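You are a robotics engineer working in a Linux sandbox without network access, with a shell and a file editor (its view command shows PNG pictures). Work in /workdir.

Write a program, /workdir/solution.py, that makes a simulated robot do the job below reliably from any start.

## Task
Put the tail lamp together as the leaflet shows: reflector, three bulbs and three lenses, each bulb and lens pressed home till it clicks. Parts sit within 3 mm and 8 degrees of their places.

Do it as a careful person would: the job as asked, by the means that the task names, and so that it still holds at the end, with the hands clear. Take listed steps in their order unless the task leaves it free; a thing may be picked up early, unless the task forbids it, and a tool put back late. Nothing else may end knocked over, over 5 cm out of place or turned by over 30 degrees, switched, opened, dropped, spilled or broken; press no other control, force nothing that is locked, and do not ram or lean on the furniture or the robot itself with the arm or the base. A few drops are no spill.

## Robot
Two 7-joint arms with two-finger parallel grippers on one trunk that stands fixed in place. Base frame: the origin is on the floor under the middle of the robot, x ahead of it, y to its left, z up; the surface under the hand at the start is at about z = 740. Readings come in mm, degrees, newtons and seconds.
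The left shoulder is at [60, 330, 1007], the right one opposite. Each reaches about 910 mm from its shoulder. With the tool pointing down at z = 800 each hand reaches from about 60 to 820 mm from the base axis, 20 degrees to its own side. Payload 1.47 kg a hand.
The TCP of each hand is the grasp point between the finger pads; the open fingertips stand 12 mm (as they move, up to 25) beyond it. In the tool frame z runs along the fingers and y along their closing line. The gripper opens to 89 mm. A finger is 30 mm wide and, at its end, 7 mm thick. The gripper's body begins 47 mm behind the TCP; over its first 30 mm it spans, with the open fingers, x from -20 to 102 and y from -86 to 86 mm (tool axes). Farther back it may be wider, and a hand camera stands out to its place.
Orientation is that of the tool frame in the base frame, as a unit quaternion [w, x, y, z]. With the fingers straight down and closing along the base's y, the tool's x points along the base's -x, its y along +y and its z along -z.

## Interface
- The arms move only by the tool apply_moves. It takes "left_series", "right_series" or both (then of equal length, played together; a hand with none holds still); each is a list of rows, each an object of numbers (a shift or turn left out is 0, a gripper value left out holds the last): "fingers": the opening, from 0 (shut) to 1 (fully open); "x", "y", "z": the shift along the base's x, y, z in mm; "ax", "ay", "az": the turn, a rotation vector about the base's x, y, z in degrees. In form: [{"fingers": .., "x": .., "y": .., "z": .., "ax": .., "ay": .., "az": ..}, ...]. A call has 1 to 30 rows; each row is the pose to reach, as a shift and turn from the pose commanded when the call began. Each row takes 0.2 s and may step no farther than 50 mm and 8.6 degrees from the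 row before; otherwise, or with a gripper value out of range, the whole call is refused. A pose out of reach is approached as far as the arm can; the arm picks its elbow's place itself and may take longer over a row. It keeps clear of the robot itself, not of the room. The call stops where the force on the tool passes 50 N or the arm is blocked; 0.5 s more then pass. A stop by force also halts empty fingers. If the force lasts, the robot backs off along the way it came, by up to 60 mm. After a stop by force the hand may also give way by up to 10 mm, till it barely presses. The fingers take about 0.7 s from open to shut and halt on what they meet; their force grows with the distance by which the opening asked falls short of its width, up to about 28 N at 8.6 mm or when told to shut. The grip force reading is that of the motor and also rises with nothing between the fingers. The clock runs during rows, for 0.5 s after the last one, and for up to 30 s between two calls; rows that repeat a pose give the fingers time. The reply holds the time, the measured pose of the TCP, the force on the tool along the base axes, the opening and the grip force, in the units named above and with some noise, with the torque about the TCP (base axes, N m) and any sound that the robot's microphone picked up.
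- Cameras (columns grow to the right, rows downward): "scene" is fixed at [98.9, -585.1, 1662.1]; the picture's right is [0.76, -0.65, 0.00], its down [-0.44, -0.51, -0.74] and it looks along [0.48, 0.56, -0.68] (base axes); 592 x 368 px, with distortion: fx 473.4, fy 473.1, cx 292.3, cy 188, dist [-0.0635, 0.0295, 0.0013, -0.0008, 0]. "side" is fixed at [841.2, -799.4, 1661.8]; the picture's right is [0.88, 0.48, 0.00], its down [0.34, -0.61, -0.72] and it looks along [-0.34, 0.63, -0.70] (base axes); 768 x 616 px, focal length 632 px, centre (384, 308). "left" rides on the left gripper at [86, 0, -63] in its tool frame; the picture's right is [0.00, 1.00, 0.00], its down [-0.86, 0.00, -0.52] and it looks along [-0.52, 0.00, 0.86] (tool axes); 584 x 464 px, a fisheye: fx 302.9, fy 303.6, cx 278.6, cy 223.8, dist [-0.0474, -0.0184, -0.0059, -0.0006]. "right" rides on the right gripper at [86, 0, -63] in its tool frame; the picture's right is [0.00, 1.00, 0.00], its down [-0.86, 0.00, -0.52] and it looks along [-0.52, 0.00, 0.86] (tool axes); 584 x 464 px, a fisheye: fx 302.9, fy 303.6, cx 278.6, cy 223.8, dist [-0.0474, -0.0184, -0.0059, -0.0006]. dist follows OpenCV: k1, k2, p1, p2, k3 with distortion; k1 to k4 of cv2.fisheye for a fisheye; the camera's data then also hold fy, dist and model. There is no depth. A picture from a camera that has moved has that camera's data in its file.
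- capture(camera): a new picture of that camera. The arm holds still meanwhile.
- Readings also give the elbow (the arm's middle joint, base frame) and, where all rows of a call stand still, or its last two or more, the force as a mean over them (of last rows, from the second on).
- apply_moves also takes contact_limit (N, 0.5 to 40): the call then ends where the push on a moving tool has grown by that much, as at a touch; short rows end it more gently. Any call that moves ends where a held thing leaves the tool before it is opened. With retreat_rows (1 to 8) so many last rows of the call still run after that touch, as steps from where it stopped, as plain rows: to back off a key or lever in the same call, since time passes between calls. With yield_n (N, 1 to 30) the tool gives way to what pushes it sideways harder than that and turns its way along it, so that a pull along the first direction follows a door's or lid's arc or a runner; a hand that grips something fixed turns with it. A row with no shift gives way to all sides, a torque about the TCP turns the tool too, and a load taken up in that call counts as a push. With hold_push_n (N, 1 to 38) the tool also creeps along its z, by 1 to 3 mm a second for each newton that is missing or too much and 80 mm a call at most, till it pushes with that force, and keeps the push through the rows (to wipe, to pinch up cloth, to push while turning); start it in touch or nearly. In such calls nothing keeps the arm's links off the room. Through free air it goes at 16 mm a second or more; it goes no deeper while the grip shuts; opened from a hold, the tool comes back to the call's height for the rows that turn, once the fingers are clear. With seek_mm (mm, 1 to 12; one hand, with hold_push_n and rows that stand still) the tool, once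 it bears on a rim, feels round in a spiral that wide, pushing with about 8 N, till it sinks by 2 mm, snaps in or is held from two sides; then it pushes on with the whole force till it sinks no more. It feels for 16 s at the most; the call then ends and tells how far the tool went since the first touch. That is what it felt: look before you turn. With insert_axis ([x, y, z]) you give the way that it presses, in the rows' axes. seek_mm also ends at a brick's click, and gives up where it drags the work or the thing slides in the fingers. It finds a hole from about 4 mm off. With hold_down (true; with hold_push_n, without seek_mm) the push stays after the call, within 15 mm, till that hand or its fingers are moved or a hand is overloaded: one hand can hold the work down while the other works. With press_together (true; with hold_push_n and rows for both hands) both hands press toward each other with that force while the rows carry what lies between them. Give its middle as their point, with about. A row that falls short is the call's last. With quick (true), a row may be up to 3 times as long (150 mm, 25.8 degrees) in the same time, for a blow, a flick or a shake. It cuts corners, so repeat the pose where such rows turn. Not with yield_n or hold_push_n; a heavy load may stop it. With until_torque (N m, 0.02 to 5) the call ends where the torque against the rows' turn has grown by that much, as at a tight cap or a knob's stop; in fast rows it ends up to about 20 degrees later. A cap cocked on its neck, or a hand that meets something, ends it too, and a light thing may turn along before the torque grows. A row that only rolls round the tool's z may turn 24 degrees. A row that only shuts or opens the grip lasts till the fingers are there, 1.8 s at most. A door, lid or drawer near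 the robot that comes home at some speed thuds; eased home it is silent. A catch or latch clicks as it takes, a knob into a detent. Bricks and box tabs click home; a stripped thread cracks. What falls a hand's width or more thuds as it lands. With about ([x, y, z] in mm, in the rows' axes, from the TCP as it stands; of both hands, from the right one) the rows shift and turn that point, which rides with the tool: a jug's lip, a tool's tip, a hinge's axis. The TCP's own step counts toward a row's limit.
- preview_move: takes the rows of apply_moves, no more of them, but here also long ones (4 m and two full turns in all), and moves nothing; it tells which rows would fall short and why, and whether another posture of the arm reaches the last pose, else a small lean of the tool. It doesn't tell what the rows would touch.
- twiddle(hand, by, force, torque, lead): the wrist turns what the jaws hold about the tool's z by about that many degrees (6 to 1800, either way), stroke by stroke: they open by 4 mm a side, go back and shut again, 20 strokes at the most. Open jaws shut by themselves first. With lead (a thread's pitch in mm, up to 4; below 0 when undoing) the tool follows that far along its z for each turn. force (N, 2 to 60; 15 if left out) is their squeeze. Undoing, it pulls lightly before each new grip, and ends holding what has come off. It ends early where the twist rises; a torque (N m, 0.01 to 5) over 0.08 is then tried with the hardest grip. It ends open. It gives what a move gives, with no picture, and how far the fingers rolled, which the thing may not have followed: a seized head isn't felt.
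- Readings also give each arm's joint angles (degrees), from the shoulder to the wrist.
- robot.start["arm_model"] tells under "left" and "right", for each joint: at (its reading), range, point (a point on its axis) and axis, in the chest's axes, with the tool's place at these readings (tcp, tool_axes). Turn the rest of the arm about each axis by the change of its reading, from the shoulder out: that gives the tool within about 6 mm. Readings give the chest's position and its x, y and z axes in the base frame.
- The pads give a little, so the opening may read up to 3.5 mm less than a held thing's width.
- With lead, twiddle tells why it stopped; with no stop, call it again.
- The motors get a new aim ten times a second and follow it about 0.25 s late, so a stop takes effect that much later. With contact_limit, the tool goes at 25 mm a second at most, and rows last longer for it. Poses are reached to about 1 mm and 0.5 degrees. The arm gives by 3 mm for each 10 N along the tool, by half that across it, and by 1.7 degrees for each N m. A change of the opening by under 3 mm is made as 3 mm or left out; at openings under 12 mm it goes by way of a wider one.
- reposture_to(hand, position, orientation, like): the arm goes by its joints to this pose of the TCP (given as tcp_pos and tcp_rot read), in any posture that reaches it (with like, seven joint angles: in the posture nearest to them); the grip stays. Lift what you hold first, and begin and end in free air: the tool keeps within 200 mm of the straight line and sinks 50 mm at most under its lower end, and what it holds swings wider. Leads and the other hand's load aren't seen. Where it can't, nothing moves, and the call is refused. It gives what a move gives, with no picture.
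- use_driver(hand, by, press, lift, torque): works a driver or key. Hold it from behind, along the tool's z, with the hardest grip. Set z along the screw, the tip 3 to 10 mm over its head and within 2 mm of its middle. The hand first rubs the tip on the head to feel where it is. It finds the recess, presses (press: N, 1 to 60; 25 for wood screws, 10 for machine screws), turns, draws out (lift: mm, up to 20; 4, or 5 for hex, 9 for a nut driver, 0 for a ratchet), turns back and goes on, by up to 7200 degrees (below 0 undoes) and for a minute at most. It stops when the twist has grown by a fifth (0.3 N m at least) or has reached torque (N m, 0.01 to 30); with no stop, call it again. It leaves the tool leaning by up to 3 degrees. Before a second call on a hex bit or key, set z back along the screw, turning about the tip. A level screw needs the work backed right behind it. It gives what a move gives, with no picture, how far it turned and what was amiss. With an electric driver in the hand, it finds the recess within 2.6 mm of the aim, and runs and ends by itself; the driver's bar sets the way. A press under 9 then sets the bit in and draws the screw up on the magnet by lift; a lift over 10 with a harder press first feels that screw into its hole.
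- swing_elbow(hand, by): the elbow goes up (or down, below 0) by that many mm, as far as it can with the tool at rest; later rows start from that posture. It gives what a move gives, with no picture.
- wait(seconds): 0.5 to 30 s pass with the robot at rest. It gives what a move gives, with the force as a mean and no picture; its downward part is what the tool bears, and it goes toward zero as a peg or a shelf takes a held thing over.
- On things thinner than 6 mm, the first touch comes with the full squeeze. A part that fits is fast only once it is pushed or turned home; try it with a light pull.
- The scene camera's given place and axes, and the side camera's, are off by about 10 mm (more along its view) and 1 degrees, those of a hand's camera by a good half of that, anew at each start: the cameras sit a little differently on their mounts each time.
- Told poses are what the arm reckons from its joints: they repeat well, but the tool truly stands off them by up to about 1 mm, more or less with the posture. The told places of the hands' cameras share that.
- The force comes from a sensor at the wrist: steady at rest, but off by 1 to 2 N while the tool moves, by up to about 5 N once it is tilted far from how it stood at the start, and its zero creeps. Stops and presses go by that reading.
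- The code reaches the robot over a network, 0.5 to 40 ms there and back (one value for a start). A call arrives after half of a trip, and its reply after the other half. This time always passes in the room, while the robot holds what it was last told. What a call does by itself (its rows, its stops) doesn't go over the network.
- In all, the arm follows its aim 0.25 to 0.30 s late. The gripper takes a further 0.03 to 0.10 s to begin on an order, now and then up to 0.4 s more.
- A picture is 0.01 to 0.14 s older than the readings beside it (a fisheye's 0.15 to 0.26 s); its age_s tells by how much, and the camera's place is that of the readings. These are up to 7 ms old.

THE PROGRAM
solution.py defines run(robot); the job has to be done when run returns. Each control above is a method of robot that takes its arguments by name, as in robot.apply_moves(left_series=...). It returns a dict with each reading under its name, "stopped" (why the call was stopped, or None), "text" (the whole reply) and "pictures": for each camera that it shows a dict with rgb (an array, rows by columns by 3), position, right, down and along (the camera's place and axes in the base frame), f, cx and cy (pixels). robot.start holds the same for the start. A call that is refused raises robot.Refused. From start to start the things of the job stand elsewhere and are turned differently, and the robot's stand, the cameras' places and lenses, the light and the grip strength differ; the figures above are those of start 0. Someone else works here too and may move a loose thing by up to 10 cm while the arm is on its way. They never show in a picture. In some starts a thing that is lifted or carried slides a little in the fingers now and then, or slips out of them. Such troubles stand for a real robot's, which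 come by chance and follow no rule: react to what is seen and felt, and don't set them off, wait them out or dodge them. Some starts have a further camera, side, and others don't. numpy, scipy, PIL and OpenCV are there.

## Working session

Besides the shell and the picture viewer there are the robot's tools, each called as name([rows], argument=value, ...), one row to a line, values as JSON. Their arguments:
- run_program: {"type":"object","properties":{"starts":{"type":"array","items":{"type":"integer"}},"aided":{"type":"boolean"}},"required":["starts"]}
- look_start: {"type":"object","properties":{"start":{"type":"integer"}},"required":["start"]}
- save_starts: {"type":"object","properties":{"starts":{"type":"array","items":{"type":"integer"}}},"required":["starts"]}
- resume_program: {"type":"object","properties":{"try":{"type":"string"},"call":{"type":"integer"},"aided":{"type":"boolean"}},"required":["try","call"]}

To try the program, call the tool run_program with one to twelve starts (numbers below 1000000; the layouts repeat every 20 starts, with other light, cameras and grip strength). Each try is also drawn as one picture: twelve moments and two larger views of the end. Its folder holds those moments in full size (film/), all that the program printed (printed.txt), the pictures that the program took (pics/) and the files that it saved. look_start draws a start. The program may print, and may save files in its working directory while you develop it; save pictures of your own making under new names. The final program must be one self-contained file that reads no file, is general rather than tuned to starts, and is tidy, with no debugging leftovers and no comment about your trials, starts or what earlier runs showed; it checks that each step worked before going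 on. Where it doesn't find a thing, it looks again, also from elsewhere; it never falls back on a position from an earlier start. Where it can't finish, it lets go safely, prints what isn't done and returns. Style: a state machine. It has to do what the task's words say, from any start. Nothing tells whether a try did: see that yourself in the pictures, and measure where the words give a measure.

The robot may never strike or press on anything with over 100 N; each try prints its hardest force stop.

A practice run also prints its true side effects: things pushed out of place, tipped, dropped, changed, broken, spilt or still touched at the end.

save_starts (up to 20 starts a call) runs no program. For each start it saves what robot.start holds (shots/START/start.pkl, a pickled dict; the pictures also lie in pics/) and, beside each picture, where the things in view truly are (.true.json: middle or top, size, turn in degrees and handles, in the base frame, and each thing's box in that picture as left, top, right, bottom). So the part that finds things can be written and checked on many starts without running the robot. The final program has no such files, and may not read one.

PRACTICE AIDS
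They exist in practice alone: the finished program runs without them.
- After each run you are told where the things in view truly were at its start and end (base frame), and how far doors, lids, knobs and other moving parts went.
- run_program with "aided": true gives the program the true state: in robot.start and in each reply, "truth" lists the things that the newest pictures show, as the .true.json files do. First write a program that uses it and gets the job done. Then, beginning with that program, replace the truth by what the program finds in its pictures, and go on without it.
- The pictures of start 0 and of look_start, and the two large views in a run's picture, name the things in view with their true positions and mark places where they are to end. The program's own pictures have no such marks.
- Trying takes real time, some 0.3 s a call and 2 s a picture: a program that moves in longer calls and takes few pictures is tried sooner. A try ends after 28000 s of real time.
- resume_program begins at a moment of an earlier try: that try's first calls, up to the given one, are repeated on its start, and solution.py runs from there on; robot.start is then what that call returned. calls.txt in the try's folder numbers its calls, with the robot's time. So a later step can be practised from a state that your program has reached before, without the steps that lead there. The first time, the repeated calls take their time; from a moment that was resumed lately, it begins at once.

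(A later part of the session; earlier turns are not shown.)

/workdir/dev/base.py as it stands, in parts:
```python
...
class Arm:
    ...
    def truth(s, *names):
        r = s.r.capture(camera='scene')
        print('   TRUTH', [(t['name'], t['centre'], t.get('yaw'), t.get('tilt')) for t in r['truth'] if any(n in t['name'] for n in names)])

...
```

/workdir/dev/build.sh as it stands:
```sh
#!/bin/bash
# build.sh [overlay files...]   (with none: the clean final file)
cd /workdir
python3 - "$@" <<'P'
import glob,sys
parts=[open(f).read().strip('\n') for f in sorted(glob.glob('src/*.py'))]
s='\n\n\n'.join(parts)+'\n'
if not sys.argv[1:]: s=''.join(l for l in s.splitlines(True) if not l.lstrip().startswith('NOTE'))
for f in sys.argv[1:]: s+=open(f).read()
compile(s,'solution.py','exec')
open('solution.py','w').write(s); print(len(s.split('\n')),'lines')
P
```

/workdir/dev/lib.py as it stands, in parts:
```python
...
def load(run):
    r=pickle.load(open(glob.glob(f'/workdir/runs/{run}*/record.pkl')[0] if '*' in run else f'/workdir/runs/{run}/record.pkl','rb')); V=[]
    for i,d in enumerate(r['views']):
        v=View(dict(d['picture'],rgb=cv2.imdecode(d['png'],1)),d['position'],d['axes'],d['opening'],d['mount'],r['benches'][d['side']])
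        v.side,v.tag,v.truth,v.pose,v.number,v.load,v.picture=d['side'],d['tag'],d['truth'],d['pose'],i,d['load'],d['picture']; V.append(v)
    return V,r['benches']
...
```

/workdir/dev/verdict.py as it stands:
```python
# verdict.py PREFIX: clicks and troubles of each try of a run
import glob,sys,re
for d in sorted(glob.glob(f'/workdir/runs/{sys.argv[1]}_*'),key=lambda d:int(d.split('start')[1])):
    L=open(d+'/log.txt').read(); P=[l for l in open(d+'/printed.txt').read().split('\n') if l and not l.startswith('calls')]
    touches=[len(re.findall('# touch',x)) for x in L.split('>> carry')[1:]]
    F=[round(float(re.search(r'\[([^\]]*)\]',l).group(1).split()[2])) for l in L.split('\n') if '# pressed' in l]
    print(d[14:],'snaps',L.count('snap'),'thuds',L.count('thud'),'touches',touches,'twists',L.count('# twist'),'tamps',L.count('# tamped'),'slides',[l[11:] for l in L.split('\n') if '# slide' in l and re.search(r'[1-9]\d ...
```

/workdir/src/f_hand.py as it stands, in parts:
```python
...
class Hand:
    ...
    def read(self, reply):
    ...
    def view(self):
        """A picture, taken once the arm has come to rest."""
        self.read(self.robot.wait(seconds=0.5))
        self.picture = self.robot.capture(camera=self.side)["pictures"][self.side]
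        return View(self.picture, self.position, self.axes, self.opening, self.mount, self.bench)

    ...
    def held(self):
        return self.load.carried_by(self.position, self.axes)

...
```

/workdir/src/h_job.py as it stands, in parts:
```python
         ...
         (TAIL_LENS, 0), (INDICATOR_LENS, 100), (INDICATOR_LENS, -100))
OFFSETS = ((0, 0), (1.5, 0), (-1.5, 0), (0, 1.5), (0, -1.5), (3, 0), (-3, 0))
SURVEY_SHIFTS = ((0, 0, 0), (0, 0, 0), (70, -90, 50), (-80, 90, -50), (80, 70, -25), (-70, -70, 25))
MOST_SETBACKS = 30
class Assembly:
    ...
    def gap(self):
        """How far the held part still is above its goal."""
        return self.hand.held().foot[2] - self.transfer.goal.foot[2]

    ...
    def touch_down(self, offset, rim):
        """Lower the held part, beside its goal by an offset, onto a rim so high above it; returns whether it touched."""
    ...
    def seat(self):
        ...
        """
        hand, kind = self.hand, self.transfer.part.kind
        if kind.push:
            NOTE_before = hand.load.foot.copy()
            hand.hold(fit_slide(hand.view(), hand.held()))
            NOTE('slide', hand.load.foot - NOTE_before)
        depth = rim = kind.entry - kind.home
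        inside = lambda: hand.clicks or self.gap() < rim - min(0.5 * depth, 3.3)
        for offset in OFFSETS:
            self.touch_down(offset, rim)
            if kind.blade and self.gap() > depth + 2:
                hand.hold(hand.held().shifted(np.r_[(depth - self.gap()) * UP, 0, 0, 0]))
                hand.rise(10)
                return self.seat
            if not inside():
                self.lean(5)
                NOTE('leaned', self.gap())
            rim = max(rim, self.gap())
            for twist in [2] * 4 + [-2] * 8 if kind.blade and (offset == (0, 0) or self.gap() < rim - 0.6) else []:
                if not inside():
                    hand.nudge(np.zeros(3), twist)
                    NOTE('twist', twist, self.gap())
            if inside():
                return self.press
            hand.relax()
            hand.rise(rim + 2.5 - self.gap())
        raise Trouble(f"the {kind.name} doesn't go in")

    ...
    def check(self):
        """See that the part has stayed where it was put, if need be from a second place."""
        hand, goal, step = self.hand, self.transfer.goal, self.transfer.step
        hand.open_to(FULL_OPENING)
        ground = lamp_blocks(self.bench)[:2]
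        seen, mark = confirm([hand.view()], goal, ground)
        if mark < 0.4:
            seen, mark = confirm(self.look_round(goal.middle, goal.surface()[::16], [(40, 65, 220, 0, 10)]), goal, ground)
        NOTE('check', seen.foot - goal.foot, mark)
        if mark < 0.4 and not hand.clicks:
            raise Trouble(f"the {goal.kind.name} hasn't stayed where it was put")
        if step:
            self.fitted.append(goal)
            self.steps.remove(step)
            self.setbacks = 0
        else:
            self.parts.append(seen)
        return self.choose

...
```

```bash
cd /workdir; cat >> dev/touchstats.py <<'P'
print()
for k in ('reflector','stop bulb','indicator bulb','tail lens','indicator lens'):
  for side in ('left','right'):
    for rot in (0,1):
      R=[r for r in rows if r[0]==k and r[4]==side and (int(r[3].split('start')[1])%20 in (3,13))==rot and r[2]]
      if not R: continue
      T=np.array([[float(x) for x in r[7][0][2].split()] for r in R]); P=np.array([r[6] for r in R])
      print(k,side,rot,len(R),'first',T.mean(0).round(2),T.std(0).round(2),'final',P.mean(0).round(2),P.std(0).round(2))
import itertools
for k in ('stop bulb','indicator bulb','tail lens','indicator lens'):
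    R=[r for r in rows if r[0]==k and int(r[3].split('start')[1])%20 not in (3,13)]
    T=np.array([[float(x) for x in r[7][0][2].split()] for r in R]); o=np.argsort(T[:,0])
    print(k,' '.join(f'{T[i,0]:.1f}:{T[i,2]:.0f}' for i in o))
P
python3 dev/touchstats.py 013 014 015 016 017 018 019 020 021 022 023 024 025 026 027 029 | tail -22; cat dev/hook.py; cat dev/resume.txt
```

```text
      019_start28 left 3 0 [0.44, 0.14, 1.08] ['-0. 1.01 6.79', '1.7 -0.49 8.69', '-1.11 1.45 5.69']
      019_start37 left 3 0 [-1.61, 0.29, -0.29] ['-0.17 0.27 4.5', '1.73 -0.23 5.7', '-1.78 0.26 1.2']
      029_start111 left 3 0 [-0.88, -0.61, -0.37] ['-0.58 -0.29 3.7', '1.82 0.21 5.7', '-0.98 0.01 2.9']

reflector left 0 36 first [ 0.11 -0.21  2.49] [0.29 0.28 3.77] final [ 0.27 -0.27  0.02] [0.42 0.29 1.07]
reflector left 1 3 first [0.38 0.02 0.23] [0.11 0.2  0.33] final [0.7  0.1  0.03] [0.23 0.26 0.12]
stop bulb left 0 22 first [ 0.1  -0.07  4.06] [0.29 0.31 3.18] final [ 0.18 -0.02  0.05] [0.34 0.37 0.45]
stop bulb left 1 3 first [0.24 0.09 4.57] [0.15 0.19 2.09] final [0.31 0.09 0.  ] [0.27 0.07 0.08]
stop bulb right 0 16 first [ 0.13 -0.01  3.47] [0.23 0.22 2.87] final [0.26 0.16 0.02] [0.3  0.19 0.23]
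indicator bulb left 0 32 first [ 0.05 -0.08  3.69] [0.34 0.23 3.03] final [ 0.08  0.02 -0.11] [0.44 0.44 0.38]
indicator bulb left 1 6 first [0.3  0.   5.58] [0.15 0.2  3.32] final [-0.03 -0.13  0.15] [0.31 0.46 0.49]
indicator bulb right 0 43 first [0.19 0.04 3.57] [0.29 0.32 2.89] final [0.36 0.09 0.01] [0.45 0.42 0.73]
tail lens left 0 27 first [0.11 0.12 2.5 ] [0.23 0.28 1.5 ] final [ 0.24  0.11 -0.17] [0.29 0.44 0.19]
tail lens left 1 2 first [ 0.3  -0.03  4.25] [0.22 0.2  0.75] final [ 0.18 -0.15 -0.15] [0.22 0.52 0.05]
tail lens right 0 1 first [ 0.06 -0.17  4.1 ] [0. 0. 0.] final [ 0.39 -0.19 -0.19] [0. 0. 0.]
indicator lens left 0 21 first [ 0.05 -0.05  2.64] [0.43 0.39 1.49] final [ 0.12 -0.12 -0.19] [0.86 0.46 0.68]
indicator lens left 1 4 first [0.47 0.18 3.  ] [0.17 0.1  1.65] final [-0.08  0.75 -0.32] [0.96 1.11 0.61]
indicator lens right 0 35 first [0.07 0.1  2.16] [0.21 0.21 1.09] final [ 0.21  0.11 -0.16] [0.48 0.5  0.44]
stop bulb -0.7:1 -0.3:1 -0.2:1 -0.2:6 -0.1:7 -0.1:1 -0.1:8 -0.1:1 -0.1:2 -0.1:7 -0.0:1 -0.0:1 0.0:1 0.0:7 0.1:7 0.1:8 0.1:1 0.1:7 0.1:5 0.1:1 0.1:7 0.1:8 0.1:1 0.1:5 0.2:1 0.2:1 0.2:1 0.2:1 0.3:1 0.3:2 0.3:1 0.4:1 0.4:1 0.4:9 0.4:8 0.5:1 0.5:9 0.6:8 0.7:10
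indicator bulb -0.7:4 -0.6:7 -0.5:7 -0.4:7 -0.4:7 -0.3:9 -0.3:6 -0.3:1 -0.3:1 -0.3:1 -0.2:7 -0.2:7 -0.2:1 -0.2:1 -0.1:2 -0.1:1 -0.1:9 -0.1:1 -0.1:1 -0.1:7 -0.0:1 -0.0:1 -0.0:7 -0.0:7 0.0:1 0.0:7 0.1:1 0.1:1 0.1:1 0.1:4 0.1:7 0.1:1 0.1:7 0.1:1 0.1:8 0.1:1 0.1:1 0.1:1 0.2:1 0.2:2 0.2:7 0.2:1 0.2:1 0.2:1 0.2:3 0.2:1 0.2:7 0.2:9 0.2:1 0.2:1 0.2:9 0.3:9 0.3:7 0.3:1 0.3:1 0.3:1 0.4:1 0.4:3 0.4:1 0.4:1 0.4:7 0.4:3 0.4:3 0.5:1 0.5:9 0.5:1 0.5:1 0.5:1 0.5:1 0.5:7 0.6:1 0.6:4 0.7:1 0.8:7 0.9:5
tail lens -0.2:1 -0.2:2 -0.2:5 -0.1:1 -0.1:4 -0.1:1 -0.1:1 -0.1:1 -0.1:2 -0.0:1 -0.0:4 0.0:5 0.0:4 0.1:2 0.1:4 0.1:2 0.1:2 0.2:4 0.2:1 0.3:5 0.3:4 0.3:1 0.3:1 0.4:2 0.4:1 0.5:4 0.6:1 0.6:5
indicator lens -0.7:1 -0.6:4 -0.4:4 -0.4:4 -0.3:3 -0.3:3 -0.3:4 -0.3:3 -0.2:1 -0.2:1 -0.2:4 -0.2:4 -0.2:1 -0.1:3 -0.1:4 -0.1:4 -0.1:1 -0.1:4 -0.1:4 -0.1:1 -0.1:2 -0.0:1 -0.0:1 -0.0:1 -0.0:1 -0.0:7 0.0:1 0.0:1 0.1:1 0.1:4 0.1:1 0.1:4 0.1:1 0.1:2 0.1:1 0.2:4 0.2:3 0.2:2 0.2:1 0.2:2 0.3:2 0.3:4 0.3:1 0.3:1 0.3:1 0.3:1 0.3:4 0.4:1 0.4:3 0.4:1 0.4:1 0.4:1 0.5:2 0.6:1 0.9:3 1.0:3

def ON_RESUME(job, state):
    hand = job.hand; hand.rise(80)
    goal = hand.raised(job.transfer.place, 22)[-1]; goal[2] = hand.pose[2]
    joints = np.linspace(hand.joints, hand.posture(goal)[3], 7); P, A = hand.forward(joints)
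    print(hand.pose, goal, hand.posture(goal)[:3]); print(np.c_[joints, P].round())
    for k in (6, 5, 4, 3, 2, 1):
        q = np.roll(Rotation.from_matrix(A[k]).as_quat(), 1)
        try:
            r = job.robot.reposture_to(hand=hand.side, position=P[k].tolist(), orientation=q.tolist(), like=joints[k].tolist())
            print(k, 'ok', r['left_joint angles'], r['left_tcp_pos']); break
        except job.robot.Refused as e: print(k, e)
    for k in range(k + 1, 7):
        q = np.roll(Rotation.from_matrix(A[k]).as_quat(), 1)
        try:
            r = job.robot.reposture_to(hand=hand.side, position=P[k].tolist(), orientation=q.tolist(), like=joints[k].tolist())
            print(k, 'ok', r['left_joint angles'], r['left_tcp_pos'])
        except job.robot.Refused as e: print(k, e)
    return None
022_start6 211
```

```bash
cd /workdir; cat > dev/hook.py <<'P'

def ON_RESUME(job, state):
    hand = job.hand
    job.touch_down((0, 0), 9)
    print('touch', job.gap(), hand.held().foot - job.transfer.goal.foot)
    r = job.robot.apply_moves(left_series=[{}] * 3, hold_push_n=6, seek_mm=3, insert_axis=[0, 0, -1])
    hand.read(r); print(r['text'][:900]); print('after', job.gap(), hand.held().foot - job.transfer.goal.foot, hand.pose)
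    hand.view()
    return None
P
echo "029_start111 127" > dev/resume.txt; dev/build.sh dev/overlay.py dev/hook.py
```

```text
1791 lines
```

resume_program(try="029_start111", call=127, aided=true)

```text
start 111: the program ran to its end; ended at 211 s after 6 calls; force stops 0; side effects: tl stop is still touched; picture: runs/030_start111/film.png
truly, at the start (base frame, mm): reflector bowl middle [601.0, 270.0, 748.0], turned 99.0 degrees; stop lamp bulb middle [566.0, 102.0, 758.0], turned 139.0 degrees; tail lamp lens middle [706.0, 259.0, 765.0], turned -109.0 degrees; indicator bulb middle [591.0, -241.0, 755.0], turned -94.0 degrees; indicator bulb middle [590.0, 58.0, 755.0], turned -159.0 degrees; indicator lens middle [689.0, -160.0, 765.0], turned -18.0 degrees; indicator lens middle [778.0, 80.0, 765.0], turned 79.0 degrees; bulb holder middle [585.0, -120.0, 748.0], turned -90.0 degrees
truly, at the end (base frame, mm): reflector bowl middle [690.0, 50.0, 794.0], turned 93.0 degrees; stop lamp bulb middle [697.0, 55.0, 815.0], turned 75.0 degrees; tail lamp lens middle [706.0, 259.0, 765.0], turned -109.0 degrees; indicator bulb middle [591.0, -241.0, 755.0], turned -94.0 degrees; indicator bulb middle [590.0, 58.0, 755.0], turned -159.0 degrees; indicator lens middle [689.0, -160.0, 765.0], turned -18.0 degrees; indicator lens middle [778.0, 80.0, 765.0], turned 79.0 degrees; bulb holder middle [585.0, -120.0, 748.0], turned -90.0 degrees; lamp leaflet middle [948.0, -10.0, 873.0], turned -87.0 degrees; bright drive sprocket middle [720.0, -515.0, 757.0], turned -90.0 degrees; sprocket board middle [720.0, -515.0, 747.0], turned -90.0 degrees
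truly, parts that move: door turns from 0 (shut) to 100 (open) degrees: 0 at the start, 0 to 0 on the way, 0 at the end
touch 9.00023356843235 [ 0.32 -0.07  9.  ]
clock: 209.8
left_tcp_pos: [697.6, 55.0, 840.2]
left_tcp_rot: [0.014, 0.923, -0.382, 0.043]
left_force: [0.7, -0.1, 4.5]
left_mean force: [-0.85, -0.56, 5.63]
left_moment: [0.05, -0.08, 0.01]
left_width: 19.6
left_grip_force: 28.3
left_joint angles: [22.4, 49.1, 0.7, 66.8, 1.2, 59.2, -22.7]
left_elbow: [296.0, 232.0, 1158.9]
right_tcp_pos: [390.7, -411.6, 951.2]
right_tcp_rot: [-0.001, -0.182, 0.983, 0.001]
right_force: [0.0, -0.3, -0.1]
right_mean force: [-0.11, -0.28, 0.0]
right_moment: [0.04, 0.01, 0.0]
right_width: 88.8
right_grip_force: 0.0
right_joint angles: [-14.2, -24.1, 0.3, 143.0, 0.2, 61.3, 145.1]
right_elbow: [-10.1, -311.9, 1296.0]
left joints allow a turn about the tool's z of: [170.0, -210.0]
the left tool went since the first touch: [5.7, 5.7, -0.1]
chest position: [-0.0, -0.1, 1007.1]
chest axes: [[1.0, 0.0, 0.0001], [0.0, 1.0, 0.0], [-0.0001, 0.0, 1.0]]
after 9.001889268454534 [7.21 5.34 9.  ] [697.6   55.   840.2  135.05  -5.17]
calls 133 views 1 real 13
```

```bash
cd /workdir; cat > /tmp/t.py <<'P'
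import sys; sys.path.insert(0,'/workdir/dev')
from lib import *
V,B=load('029_start111')
for v in V[22:42]:
    t=[t for t in v.truth if 'stop' in t['name']]
    print(v.number,v.tag,v.pose.round(1),v.opening,[(x['centre'],x['yaw']) for x in t], v.load and (v.load[1].round(1),))
print(B)
print(V[30].truth[0])
P
python3 /tmp/t.py; sed -n '/>> decide 1[01]/,/>> seat 127/p' runs/029_start111/log.txt | cut -c1-200
```

```text
22 check/advance/_adv/run [691.7  51.4 885.5 104.7  -4.9] 88.8 [([566.0, 102.0, 758.0], 139.0)] None
23 sight/inspect/advance/_adv [567.1 101.6 779.7  96.   39.9] 88.8 [([566.0, 102.0, 758.0], 139.0)] None
24 sight/inspect/advance/_adv [582.   85.1 779.3 132.1  20.1] 88.8 [([566.0, 102.0, 758.0], 139.0)] None
25 sight/inspect/advance/_adv [566.6 101.4 778.9  72.1  40.2] 88.8 [([566.0, 102.0, 758.0], 139.0)] None
26 sight/inspect/advance/_adv [544.9  97.4 779.2  12.1  19.9] 88.8 [([566.0, 102.0, 758.0], 139.0)] None
27 sight/aim_grasp/approach/advance [566.9 101.1 864.6 186.   -5. ] 88.8 [([566.0, 102.0, 758.0], 139.0)] None
28 sight/aim_grasp/reach/advance [566.2 102.  812.1 186.   -5. ] 31.5 [([566.0, 102.0, 758.0], 139.0)] None
29 sight/aim_grasp/reach/advance [566.7 101.5 784.3 186.   -5. ] 31.5 [([566.0, 102.0, 758.0], 139.0)] None
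30 seat/advance/_adv/run [690.6  49.6 860.4 134.9  -5. ] 19.6 [([690.0, 50.0, 835.0], 75.0)] (array([-3.5, -0. , 42.6]),)
31 check/advance/_adv/run [641.5 359.3 854.8 185.8  -5. ] 88.3 [([640.0, 360.0, 758.0], 126.0)] None
32 sight/inspect/advance/_adv [639.3 360.2 771.3 168.2  29.8] 88.3 [([640.0, 360.0, 758.0], 126.0)] None
33 sight/inspect/advance/_adv [639.8 357.7 771.5 215.8  29.9] 88.3 [([640.0, 360.0, 758.0], 126.0)] None
34 sight/inspect/advance/_adv [636.  369.8 777.1 120.1  19.9] 88.3 [([640.0, 360.0, 758.0], 126.0)] None
35 sight/inspect/advance/_adv [642.5 362.8 789.8  71.9  39.9] 88.3 [([640.0, 360.0, 758.0], 126.0)] None
36 sight/aim_grasp/approach/advance [641.5 359.4 864.7 326.1   5.2] 88.3 [([640.0, 360.0, 758.0], 126.0)] None
37 sight/aim_grasp/reach/advance [640.6 360.5 812.3 326.2   5.2] 32.0 [([640.0, 360.0, 758.0], 126.0)] None
38 sight/aim_grasp/reach/advance [640.8 360.1 784.2 326.1   5.2] 32.0 [([640.0, 360.0, 758.0], 126.0)] None
39 seat/advance/_adv/run [690.6  49.8 860.4 292.2   5.1] 19.1 [([691.0, 50.0, 835.0], 92.0)] (array([ 3.5,  0. , 42.6]),)
40 check/advance/_adv/run [688.9  50.7 901.5 292.1   5.7] 88.8 [([690.0, 50.0, 806.0], 92.0)] None
41 sight/inspect/advance/_adv [590.8  54.4 790.5 276.   40. ] 88.8 [([690.0, 50.0, 806.0], 92.0)] None
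{'left': array([690.86,  49.63, 741.42,  -0.16]), 'right': array([690.14,  49.82, 740.17,   0.14])}
{'name': 'reflector bowl', 'centre': [690.0, 50.0, 794.0], 'size': [44.0, 44.0, 16.0], 'yaw': 93.0, 'tilt': 0, 'foot_top_z': [786.0, 802.0]}
>> decide 110
   # plan stop bulb left [566.62 100.88 784.3  185.84  -5.  ] [690.52  49.97 831.3  134.84  -5.  ] 32.0 25.88 True
>> approach 110
111 179.7 travel/approach l [545.2  97.3 819.2] F [-0.8  0.3  0.7] M [-0.03 -0.08 -0.03] w 88.8 j [  26   18    2  125  -33   25 -112] 
112 183.3 go_to/swing_to/travel/approach l [566.7 101.2 864.5] F [-0.4 -0.3  0. ] M [ 0.06 -0.06  0.  ] w 88.8 j [ 25  20   0 110  -4  46  34] 
113 184.4 view/sight/aim_grasp/approach l [566.9 101.1 864.6] F [-0.4 -0.4 -0.3] M [ 0.06 -0.06 -0.01] w 88.8 j [ 25  20   0 110  -4  46  34] 
114 capture 27
   # sight stop bulb [-0.02  0.95  0.  ] 0.0 0.98
>> reach 114
115 185.9 open_to/reach l [566.9 101.1 864.6] F [-0.5 -0.2 -0.1] M [ 0.04 -0.09 -0.01] w 31.5 j [ 25  20   0 110  -4  46  34] 
116 187.1 reach l [566.6 102.  824.2] F [-0.5 -0.1 -0.2] M [ 0.02 -0.08  0.  ] w 31.5 j [ 25  24   0 112  -4  40  34] 
117 188.1 move/reach l [566.1 102.  811.9] F [-0.1 -0.3 -0.4] M [ 0.05 -0.03  0.  ] w 31.5 j [ 25  25   0 112  -4  38  34] 
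118 189.1 view/sight/aim_grasp/reach l [566.2 102.  812.1] F [ 0.1 -0.2 -0.3] M [0.05 0.01 0.  ] w 31.5 j [ 25  25   0 112  -4  38  34] 
119 capture 28
   # sight stop bulb [-0.17 -0.18  0.  ] 0.0 1.0
120 191.4 reach l [566.6 101.5 784.1] F [-0.1 -0.1 -0.1] M [ 0.03 -0.03  0.  ] w 31.5 j [ 25  28   0 113  -4  35  34] 
121 192.4 view/sight/aim_grasp/reach l [566.7 101.5 784.3] F [-0.3 -0.2  0. ] M [ 0.04 -0.05  0.  ] w 31.5 j [ 25  28   0 113  -4  35  34] 
122 capture 29
   # sight stop bulb [0.02 0.   0.  ] 0.0 0.94
>> grip 122
123 193.5 open_to/grip l [566.7 101.5 784.2] F [-0.3 -0.2  0.1] M [ 0.03 -0.05  0.  ] w 20.0 j [ 25  28   0 113  -4  35  34] 
>> carry 123
124 195.5 travel/carry l [567.  101.8 884. ] F [-0.5 -0.1 -0.3] M [ 0.03 -0.08 -0.01] w 20.0 j [ 25  18   0 109  -4  49  34] 
125 197.3 go_to/swing_to/travel/carry l [691.4  50.2 884.4] F [-0.2 -0.1 -0.7] M [ 0.02 -0.05  0.  ] w 20.0 j [ 23  46   0  65   1  64 -22] 
126 198.5 travel/carry l [690.6  49.5 860.2] F [-0.2 -0.4 -0.3] M [ 0.06 -0.03  0.  ] w 19.6 j [ 23  47   1  67   1  61 -22] 
127 199.5 move/carry l [690.6  49.5 860.4] F [-0.2 -0.1 -0.2] M [ 0.01 -0.04  0.  ] w 19.6 j [ 23  47   1  67   1  61 -22] 
>> seat 127
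```

```bash
cd /workdir; cat > dev/yawstats.py <<'P'
import sys,glob,pickle,re,numpy as np
wrap=lambda a,p=360:(a+p/2)%p-p/2
out=[]
for d in sorted(glob.glob('/workdir/runs/*_start*')):
    n=d.split('/')[-1]
    if n[:3] not in sys.argv[1:]: continue
    try: r=pickle.load(open(d+'/record.pkl','rb'))
    except: continue
    s=int(n.split('start')[1])%20; head=45 if s in(3,13) else 0
    for i,v in enumerate(r['views']):
        if v['tag'].startswith('seat') and v['load'] and v['truth']:
            T=[t for t in v['truth'] if np.linalg.norm(np.array(t['centre'][:2])-v['position'][:2])<30 and t['centre'][2]>815]
            if not T: continue
            t=T[0]; foot=v['position']+v['axes']@v['load'][1]
            out.append((v['load'][0],n,i,v['side'],wrap(t['yaw']-90-head,180),t['tilt'],(np.array(t['centre'])-foot).round(1),v['pose'][4].round(),v['opening']))
for k in ('stop bulb','indicator bulb','tail lens','indicator lens'):
    R=[o for o in out if o[0]==k]
    print(k,len(R),'yaw',sorted(int(o[4]) for o in R) if k!='indicator lens' else '', 'tilt',sorted(o[5] for o in R)[-12:])
    D=np.array([o[6] for o in R]); print('  offs',np.median(D,0),D.std(0).round(2))
    for o in R:
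        if abs(o[4])>5 and k!='indicator lens' or o[5]>3 or np.linalg.norm(o[6]-np.median(D,0))>2.5: print('    ',o)
P
python3 dev/yawstats.py 013 014 015 016 017 018 019 020 021 027 029
```

```text
stop bulb 34 yaw [-15, -4, -4, -2, -2, -2, -2, -2, -1, -1, -1, -1, -1, -1, 0, 0, 0, 0, 0, 0, 0, 0, 1, 1, 1, 1, 1, 2, 2, 3, 3, 5, 5, 5] tilt [0, 0, 0, 0, 0, 0, 1, 1, 1, 1, 1, 1]
  offs [-0.1  0.1 18.3] [0.53 0.58 0.85]
     ('stop bulb', '027_start59', 41, 'left', 5.0, 1, array([-0.4, -0.2, 15.6]), np.float64(-5.0), 19.5)
     ('stop bulb', '029_start111', 30, 'left', -15.0, 0, array([-0.9,  0.4, 17.4]), np.float64(-5.0), 19.6)
indicator bulb 65 yaw [-5, -4, -4, -3, -3, -3, -3, -3, -3, -2, -2, -2, -2, -2, -2, -2, -1, -1, -1, -1, -1, -1, -1, 0, 0, 0, 0, 0, 0, 0, 0, 0, 0, 0, 0, 0, 0, 0, 1, 1, 1, 1, 1, 1, 1, 1, 1, 1, 1, 2, 2, 2, 2, 3, 3, 3, 3, 3, 5, 6, 6, 6, 6, 6, 8] tilt [1, 1, 1, 1, 1, 1, 1, 1, 1, 1, 2, 2]
  offs [-0.2  0.  15.4] [0.63 0.88 0.83]
     ('indicator bulb', '018_start12', 49, 'right', 1.0, 2, array([-3.5,  3. , 16.9]), np.float64(5.0), 14.7)
     ('indicator bulb', '019_start22', 59, 'left', 6.0, 0, array([-0. , -0.9, 16.8]), np.float64(0.0), 14.4)
     ('indicator bulb', '019_start23', 42, 'left', 6.0, 0, array([-0.1,  1. , 16. ]), np.float64(-0.0), 14.8)
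     ('indicator bulb', '019_start24', 39, 'right', 6.0, 0, array([-0.2,  0.4, 15.5]), np.float64(0.0), 14.8)
     ('indicator bulb', '020_start5', 170, 'left', 6.0, 1, array([ 0.1, -0.4, 15.8]), np.float64(-5.0), 14.7)
     ('indicator bulb', '027_start52', 43, 'left', 8.0, 1, array([-0.1, -0.1, 15.9]), np.float64(0.0), 14.8)
     ('indicator bulb', '027_start59', 59, 'left', -2.0, 1, array([ 1.2, -4.5, 13.8]), np.float64(-30.0), 14.5)
     ('indicator bulb', '027_start64', 67, 'right', 6.0, 0, array([-0.6, -0. , 15.5]), np.float64(-0.0), 14.8)
tail lens 30 yaw [-1, 0, 0, 0, 0, 0, 0, 0, 0, 0, 0, 0, 0, 0, 0, 0, 0, 0, 0, 0, 0, 0, 0, 0, 0, 0, 0, 0, 0, 1] tilt [0, 0, 0, 0, 0, 0, 0, 0, 0, 0, 1, 1]
  offs [-0.05 -0.1  24.95] [0.51 0.8  1.59]
     ('tail lens', '027_start60', 53, 'left', 0.0, 1, array([-0.4, -1.4, 16.8]), np.float64(-5.0), 54.1)
indicator lens 60 yaw  tilt [0, 0, 0, 0, 0, 0, 0, 0, 0, 0, 1, 4]
  offs [ 0.1  0.2 25.1] [0.68 0.76 0.66]
     ('indicator lens', '019_start28', 74, 'left', 57.0, 4, array([-1.3,  3. , 23.5]), np.float64(-30.0), 49.3)
```

```bash
cd /workdir; cat > dev/swivel.py <<'P'
import sys,glob,pickle,re,numpy as np
wrap=lambda a,p=360:(a+p/2)%p-p/2
out=[]
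for d in sorted(glob.glob('/workdir/runs/*_start*')):
    n=d.split('/')[-1]
    if n[:3] not in sys.argv[1:]: continue
    try: r=pickle.load(open(d+'/record.pkl','rb'))
    except: continue
    V=r['views']
    for i,v in enumerate(V):
        if v['tag'].startswith('seat') and v['load'] and 'bulb' in v['load'][0] and v['truth'] and 'reach' in V[i-1]['tag']:
            T=[t for t in v['truth'] if np.linalg.norm(np.array(t['centre'][:2])-v['position'][:2])<30 and t['centre'][2]>815]
            u=V[i-1]; U=[t for t in u['truth'] if np.linalg.norm(np.array(t['centre'][:2])-u['position'][:2])<22 and 'bulb' in t['name'] and 'holder' not in t['name']]
            if not T or not U: continue
            a=wrap(U[0]['yaw']-u['pose'][3],180); b=wrap(T[0]['yaw']-v['pose'][3],180)
            out.append((v['load'][0],round(a),round(wrap(b-a,180),1),round(float((np.array(U[0]['centre'])-u['position'])@u['axes'][:,1]),1),round(u['pose'][4]),n))
for k in ('stop bulb','indicator bulb'):
    print(k); print('; '.join(f'{o[1]}:{o[2]:.0f}' for o in sorted((o for o in out if o[0]==k),key=lambda o:abs(o[1]))))
    print([o for o in out if o[0]==k and abs(o[2])>3.5])
P
python3 dev/swivel.py 013 014 015 016 017 018 019 020 021 026 027 029; grep -h "# inspected" runs/0{19,27,29}*/log.txt | awk '{print $NF}' | grep -v None | sort -n | awk '{printf "%d ",$1}'
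```

```text
stop bulb
0:1; 6:0; -7:0; 9:3; -16:-0; 16:-1; -17:0; -20:-0; -24:1; 29:0; -31:0; -36:-0; 38:0; -38:0; 42:0; 43:-0; 44:1; 47:1; -47:-13; 51:-0; 52:0; 54:0; 54:4; 58:0; 60:0; 61:-0; 61:-1; 63:0; 68:-0; 73:0; 74:0; -75:0; 76:-0; -77:-0; 78:0; -81:-0; 81:-0; -83:1; 86:0; -87:-0; 89:-1; 89:-0
[('stop bulb', 54, np.float64(3.9), 0.5, -5, '027_start59'), ('stop bulb', -47, np.float64(-13.0), -0.6, -5, '029_start111')]
indicator bulb
-1:-0; 2:-0; -2:0; -2:-1; -3:-0; 4:0; 5:-0; 5:-0; -6:-0; 6:-0; 6:0; 6:0; 7:0; -7:-1; -9:1; -9:-0; 9:0; 9:0; 11:-0; 12:0; -13:-0; -14:0; -14:-1; -14:-0; -15:-2; -16:-0; 16:-1; 16:-0; 17:-5; 18:-0; 21:0; 22:0; -23:-0; 25:-1; 27:1; 29:7; 33:0; 35:-0; 35:0; -36:0; 40:-0; 40:0; 42:-1; 42:1; -42:-0; -44:0; -45:0; -45:0; 45:0; 46:-1; 46:0; -48:1; 48:0; -52:1; 53:-0; -53:-0; 54:-1; 55:-1; -58:0; 60:-1; 60:-0; -62:2; -63:1; -66:1; -67:-0; 67:0; -68:-0; 70:-0; 72:0; -73:-3; -73:-1; -75:-1; -76:-0; -77:0; 77:0; -78:3; -82:-0; -83:0; -84:0; 85:-1; 85:-14
[('indicator bulb', 29, np.float64(6.9), 1.3, 0, '019_start22'), ('indicator bulb', 85, np.float64(-14.0), 0.4, 0, '026_start43'), ('indicator bulb', 17, np.float64(-4.7), -0.0, -5, '027_start65')]
-6 -5 -5 -5 -5 -4 -3 -2 -2 -2 -2 -2 -1 -1 -1 -1 -1 -1 -1 -1 -1 -1 -1 -1 -1 -1 -1 0 0 0 0 0 0 0 0 0 0 0 0 0 0 0 0 0 0 0 0 0 0 0 0 0 0 0 1 1 1 1 1 1 1 1 1 1 2 2 2 2 2 2 2 2 2 2 3 3 4 4 4 
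```

```bash
cd /workdir; python3 - <<'P'
p='src/h_job.py'; s=open(p).read()
def rep(a,b):
    global s
    assert s.count(a)==1,a
    s=s.replace(a,b)
rep('''OFFSETS = ((0, 0), (1.5, 0), (-1.5, 0), (0, 1.5), (0, -1.5), (3, 0), (-3, 0))
''','''# Where a part is tried, across and along the lamp from its place, and how far a bulb is turned either way there.
SEARCH = ((-0.3, 0, 8), (-1.5, 0, 0), (1, 0, 0), (-0.3, 0, 20), (-0.3, 1.5, 0), (-0.3, -1.5, 0),
          (-1.5, 0, 20), (1, 0, 20), (-2.8, 0, 0), (2.3, 0, 0))
''')
rep("        for offset in OFFSETS:\n","        for *offset, sweep in SEARCH:\n")
rep('''            for twist in [2] * 4 + [-2] * 8 if kind.blade and (offset == (0, 0) or self.gap() < rim - 0.6) else []:
''','''            sweep = max(sweep, 8 * (self.gap() < rim - 0.6)) if kind.blade else 0
            for twist in [2] * (sweep // 2) + [-2] * sweep:
''')
rep('''        if step:
            self.fitted.append(goal)
''','''        if step:
            print(f"The {goal.kind.name} {'has clicked home' if hand.clicks else 'lies on its seat'}.")
            self.fitted.append(goal)
''')
open(p,'w').write(s)
P
sed -i "s/if l and not l.startswith('calls')/if l and not l.startswith(('calls','The '))/" dev/verdict.py
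echo "029_start111 127" > dev/resume.txt; dev/build.sh dev/overlay.py
```

```text
1786 lines
```

resume_program(try="029_start111", call=127, aided=true)

```text
start 111: the program ran to its end; ended at 550 s after 279 calls; force stops 0; side effects: none; picture: runs/031_start111/film.png
truly, at the start (base frame, mm): reflector bowl middle [601.0, 270.0, 748.0], turned 99.0 degrees; stop lamp bulb middle [566.0, 102.0, 758.0], turned 139.0 degrees; tail lamp lens middle [706.0, 259.0, 765.0], turned -109.0 degrees; indicator bulb middle [591.0, -241.0, 755.0], turned -94.0 degrees; indicator bulb middle [590.0, 58.0, 755.0], turned -159.0 degrees; indicator lens middle [689.0, -160.0, 765.0], turned -18.0 degrees; indicator lens middle [778.0, 80.0, 765.0], turned 79.0 degrees; bulb holder middle [585.0, -120.0, 748.0], turned -90.0 degrees
truly, at the end (base frame, mm): reflector bowl middle [690.0, 50.0, 794.0], turned 93.0 degrees; stop lamp bulb middle [690.0, 50.0, 806.0], turned 89.0 degrees; tail lamp lens middle [690.0, 50.0, 805.0], turned -90.0 degrees; indicator bulb middle [690.0, -50.0, 803.0], turned -92.0 degrees; indicator bulb middle [690.0, 150.0, 803.0], turned -92.0 degrees; indicator lens middle [690.0, -50.0, 805.0], turned -18.0 degrees; indicator lens middle [690.0, 150.0, 805.0], turned 79.0 degrees; bright drive sprocket middle [720.0, -515.0, 757.0], turned -90.0 degrees; sprocket board middle [720.0, -515.0, 747.0], turned -90.0 degrees; bulb holder middle [585.0, -120.0, 748.0], turned -90.0 degrees; door middle [51.0, 572.0, 999.0], turned to 0.0 degrees (shut 0.0, open 100.0)
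truly, parts that move: door turns from 0 (shut) to 100 (open) degrees: 0 at the start, 0 to 0 on the way, 0 at the end
The stop bulb has clicked home.
The indicator bulb has clicked home.
The indicator bulb has clicked home.
The tail lens has clicked home.
The indicator lens has clicked home.
The indicator lens has clicked home.
calls 406 views 35 real 317
```

```bash
cd /workdir; python3 dev/verdict.py 031; grep -E "# (touch|twist|pressed|leaned)" runs/031_start111/log.txt | tr -s ' ' | tr '\n' ';' | cut -c1-1500
```

```text
031_start111 snaps 6 thuds 0 touches [1, 1, 1, 1, 1] twists 22 tamps 0 slides [] []
 # touch [-0.3, 0] 9.1 [0.42 0.03 9.1 ]; # leaned 9.1; # twist 2 9.1; # twist 2 9.1; # twist 2 9.1; # twist 2 9.1; # twist -2 8.8; # twist -2 9.0; # twist -2 9.0; # twist -2 9.0; # twist -2 9.0; # twist -2 8.9; # twist -2 9.0; # twist -2 9.0; # touch [-1.5, 0] 8.7 [-1.78 -0.11 8.7 ]; # leaned 8.7; # touch [1, 0] 8.8 [ 0.98 -0.31 8.8 ]; # leaned 8.8; # touch [-0.3, 0] 9.0 [-0.67 0.34 9. ]; # leaned 9.0; # twist 2 9.0; # twist 2 9.0; # twist 2 8.91; # twist 2 8.3; # twist 2 7.8; # twist 2 7.2; # twist 2 4.6; # pressed stop bulb 1 [ 0.3 -0.4 13.4] 0.01 [ 0.39 -0.58 0.01]; # touch [-0.3, 0] 1.2 [ 0.03 -0.37 1.2 ]; # pressed indicator bulb 1 [ 0.4 0.3 16.1] -0.0 [-0.03 -0.72 -0. ]; # touch [-0.3, 0] 7.3 [-0.61 0.27 7.3 ]; # leaned 7.2; # twist 2 7.0; # twist 2 6.6; # twist 2 4.7; # pressed indicator bulb 1 [-0.7 -0.5 13.4] -0.29 [-0.36 -0.27 -0.29]; # touch [-0.3, 0] 1.6 [ 0.2 -0.28 1.6 ]; # pressed tail lens 1 [ 2. -1.1 18.9] -0.09 [-0.04 -0.29 -0.09]; # touch [-0.3, 0] 1.2 [-0.13 0.13 1.2 ]; # pressed indicator lens 1 [-1.1 -0.3 17.6] -0.29 [ 0.21 0.51 -0.29]; # touch [-0.3, 0] 3.6 [-1. -0.12 3.6 ]; # leaned 1.1; # pressed indicator lens 1 [-0.5 0.1 19.4] -0.58 [-0.49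 -0.99 -0.58];
```

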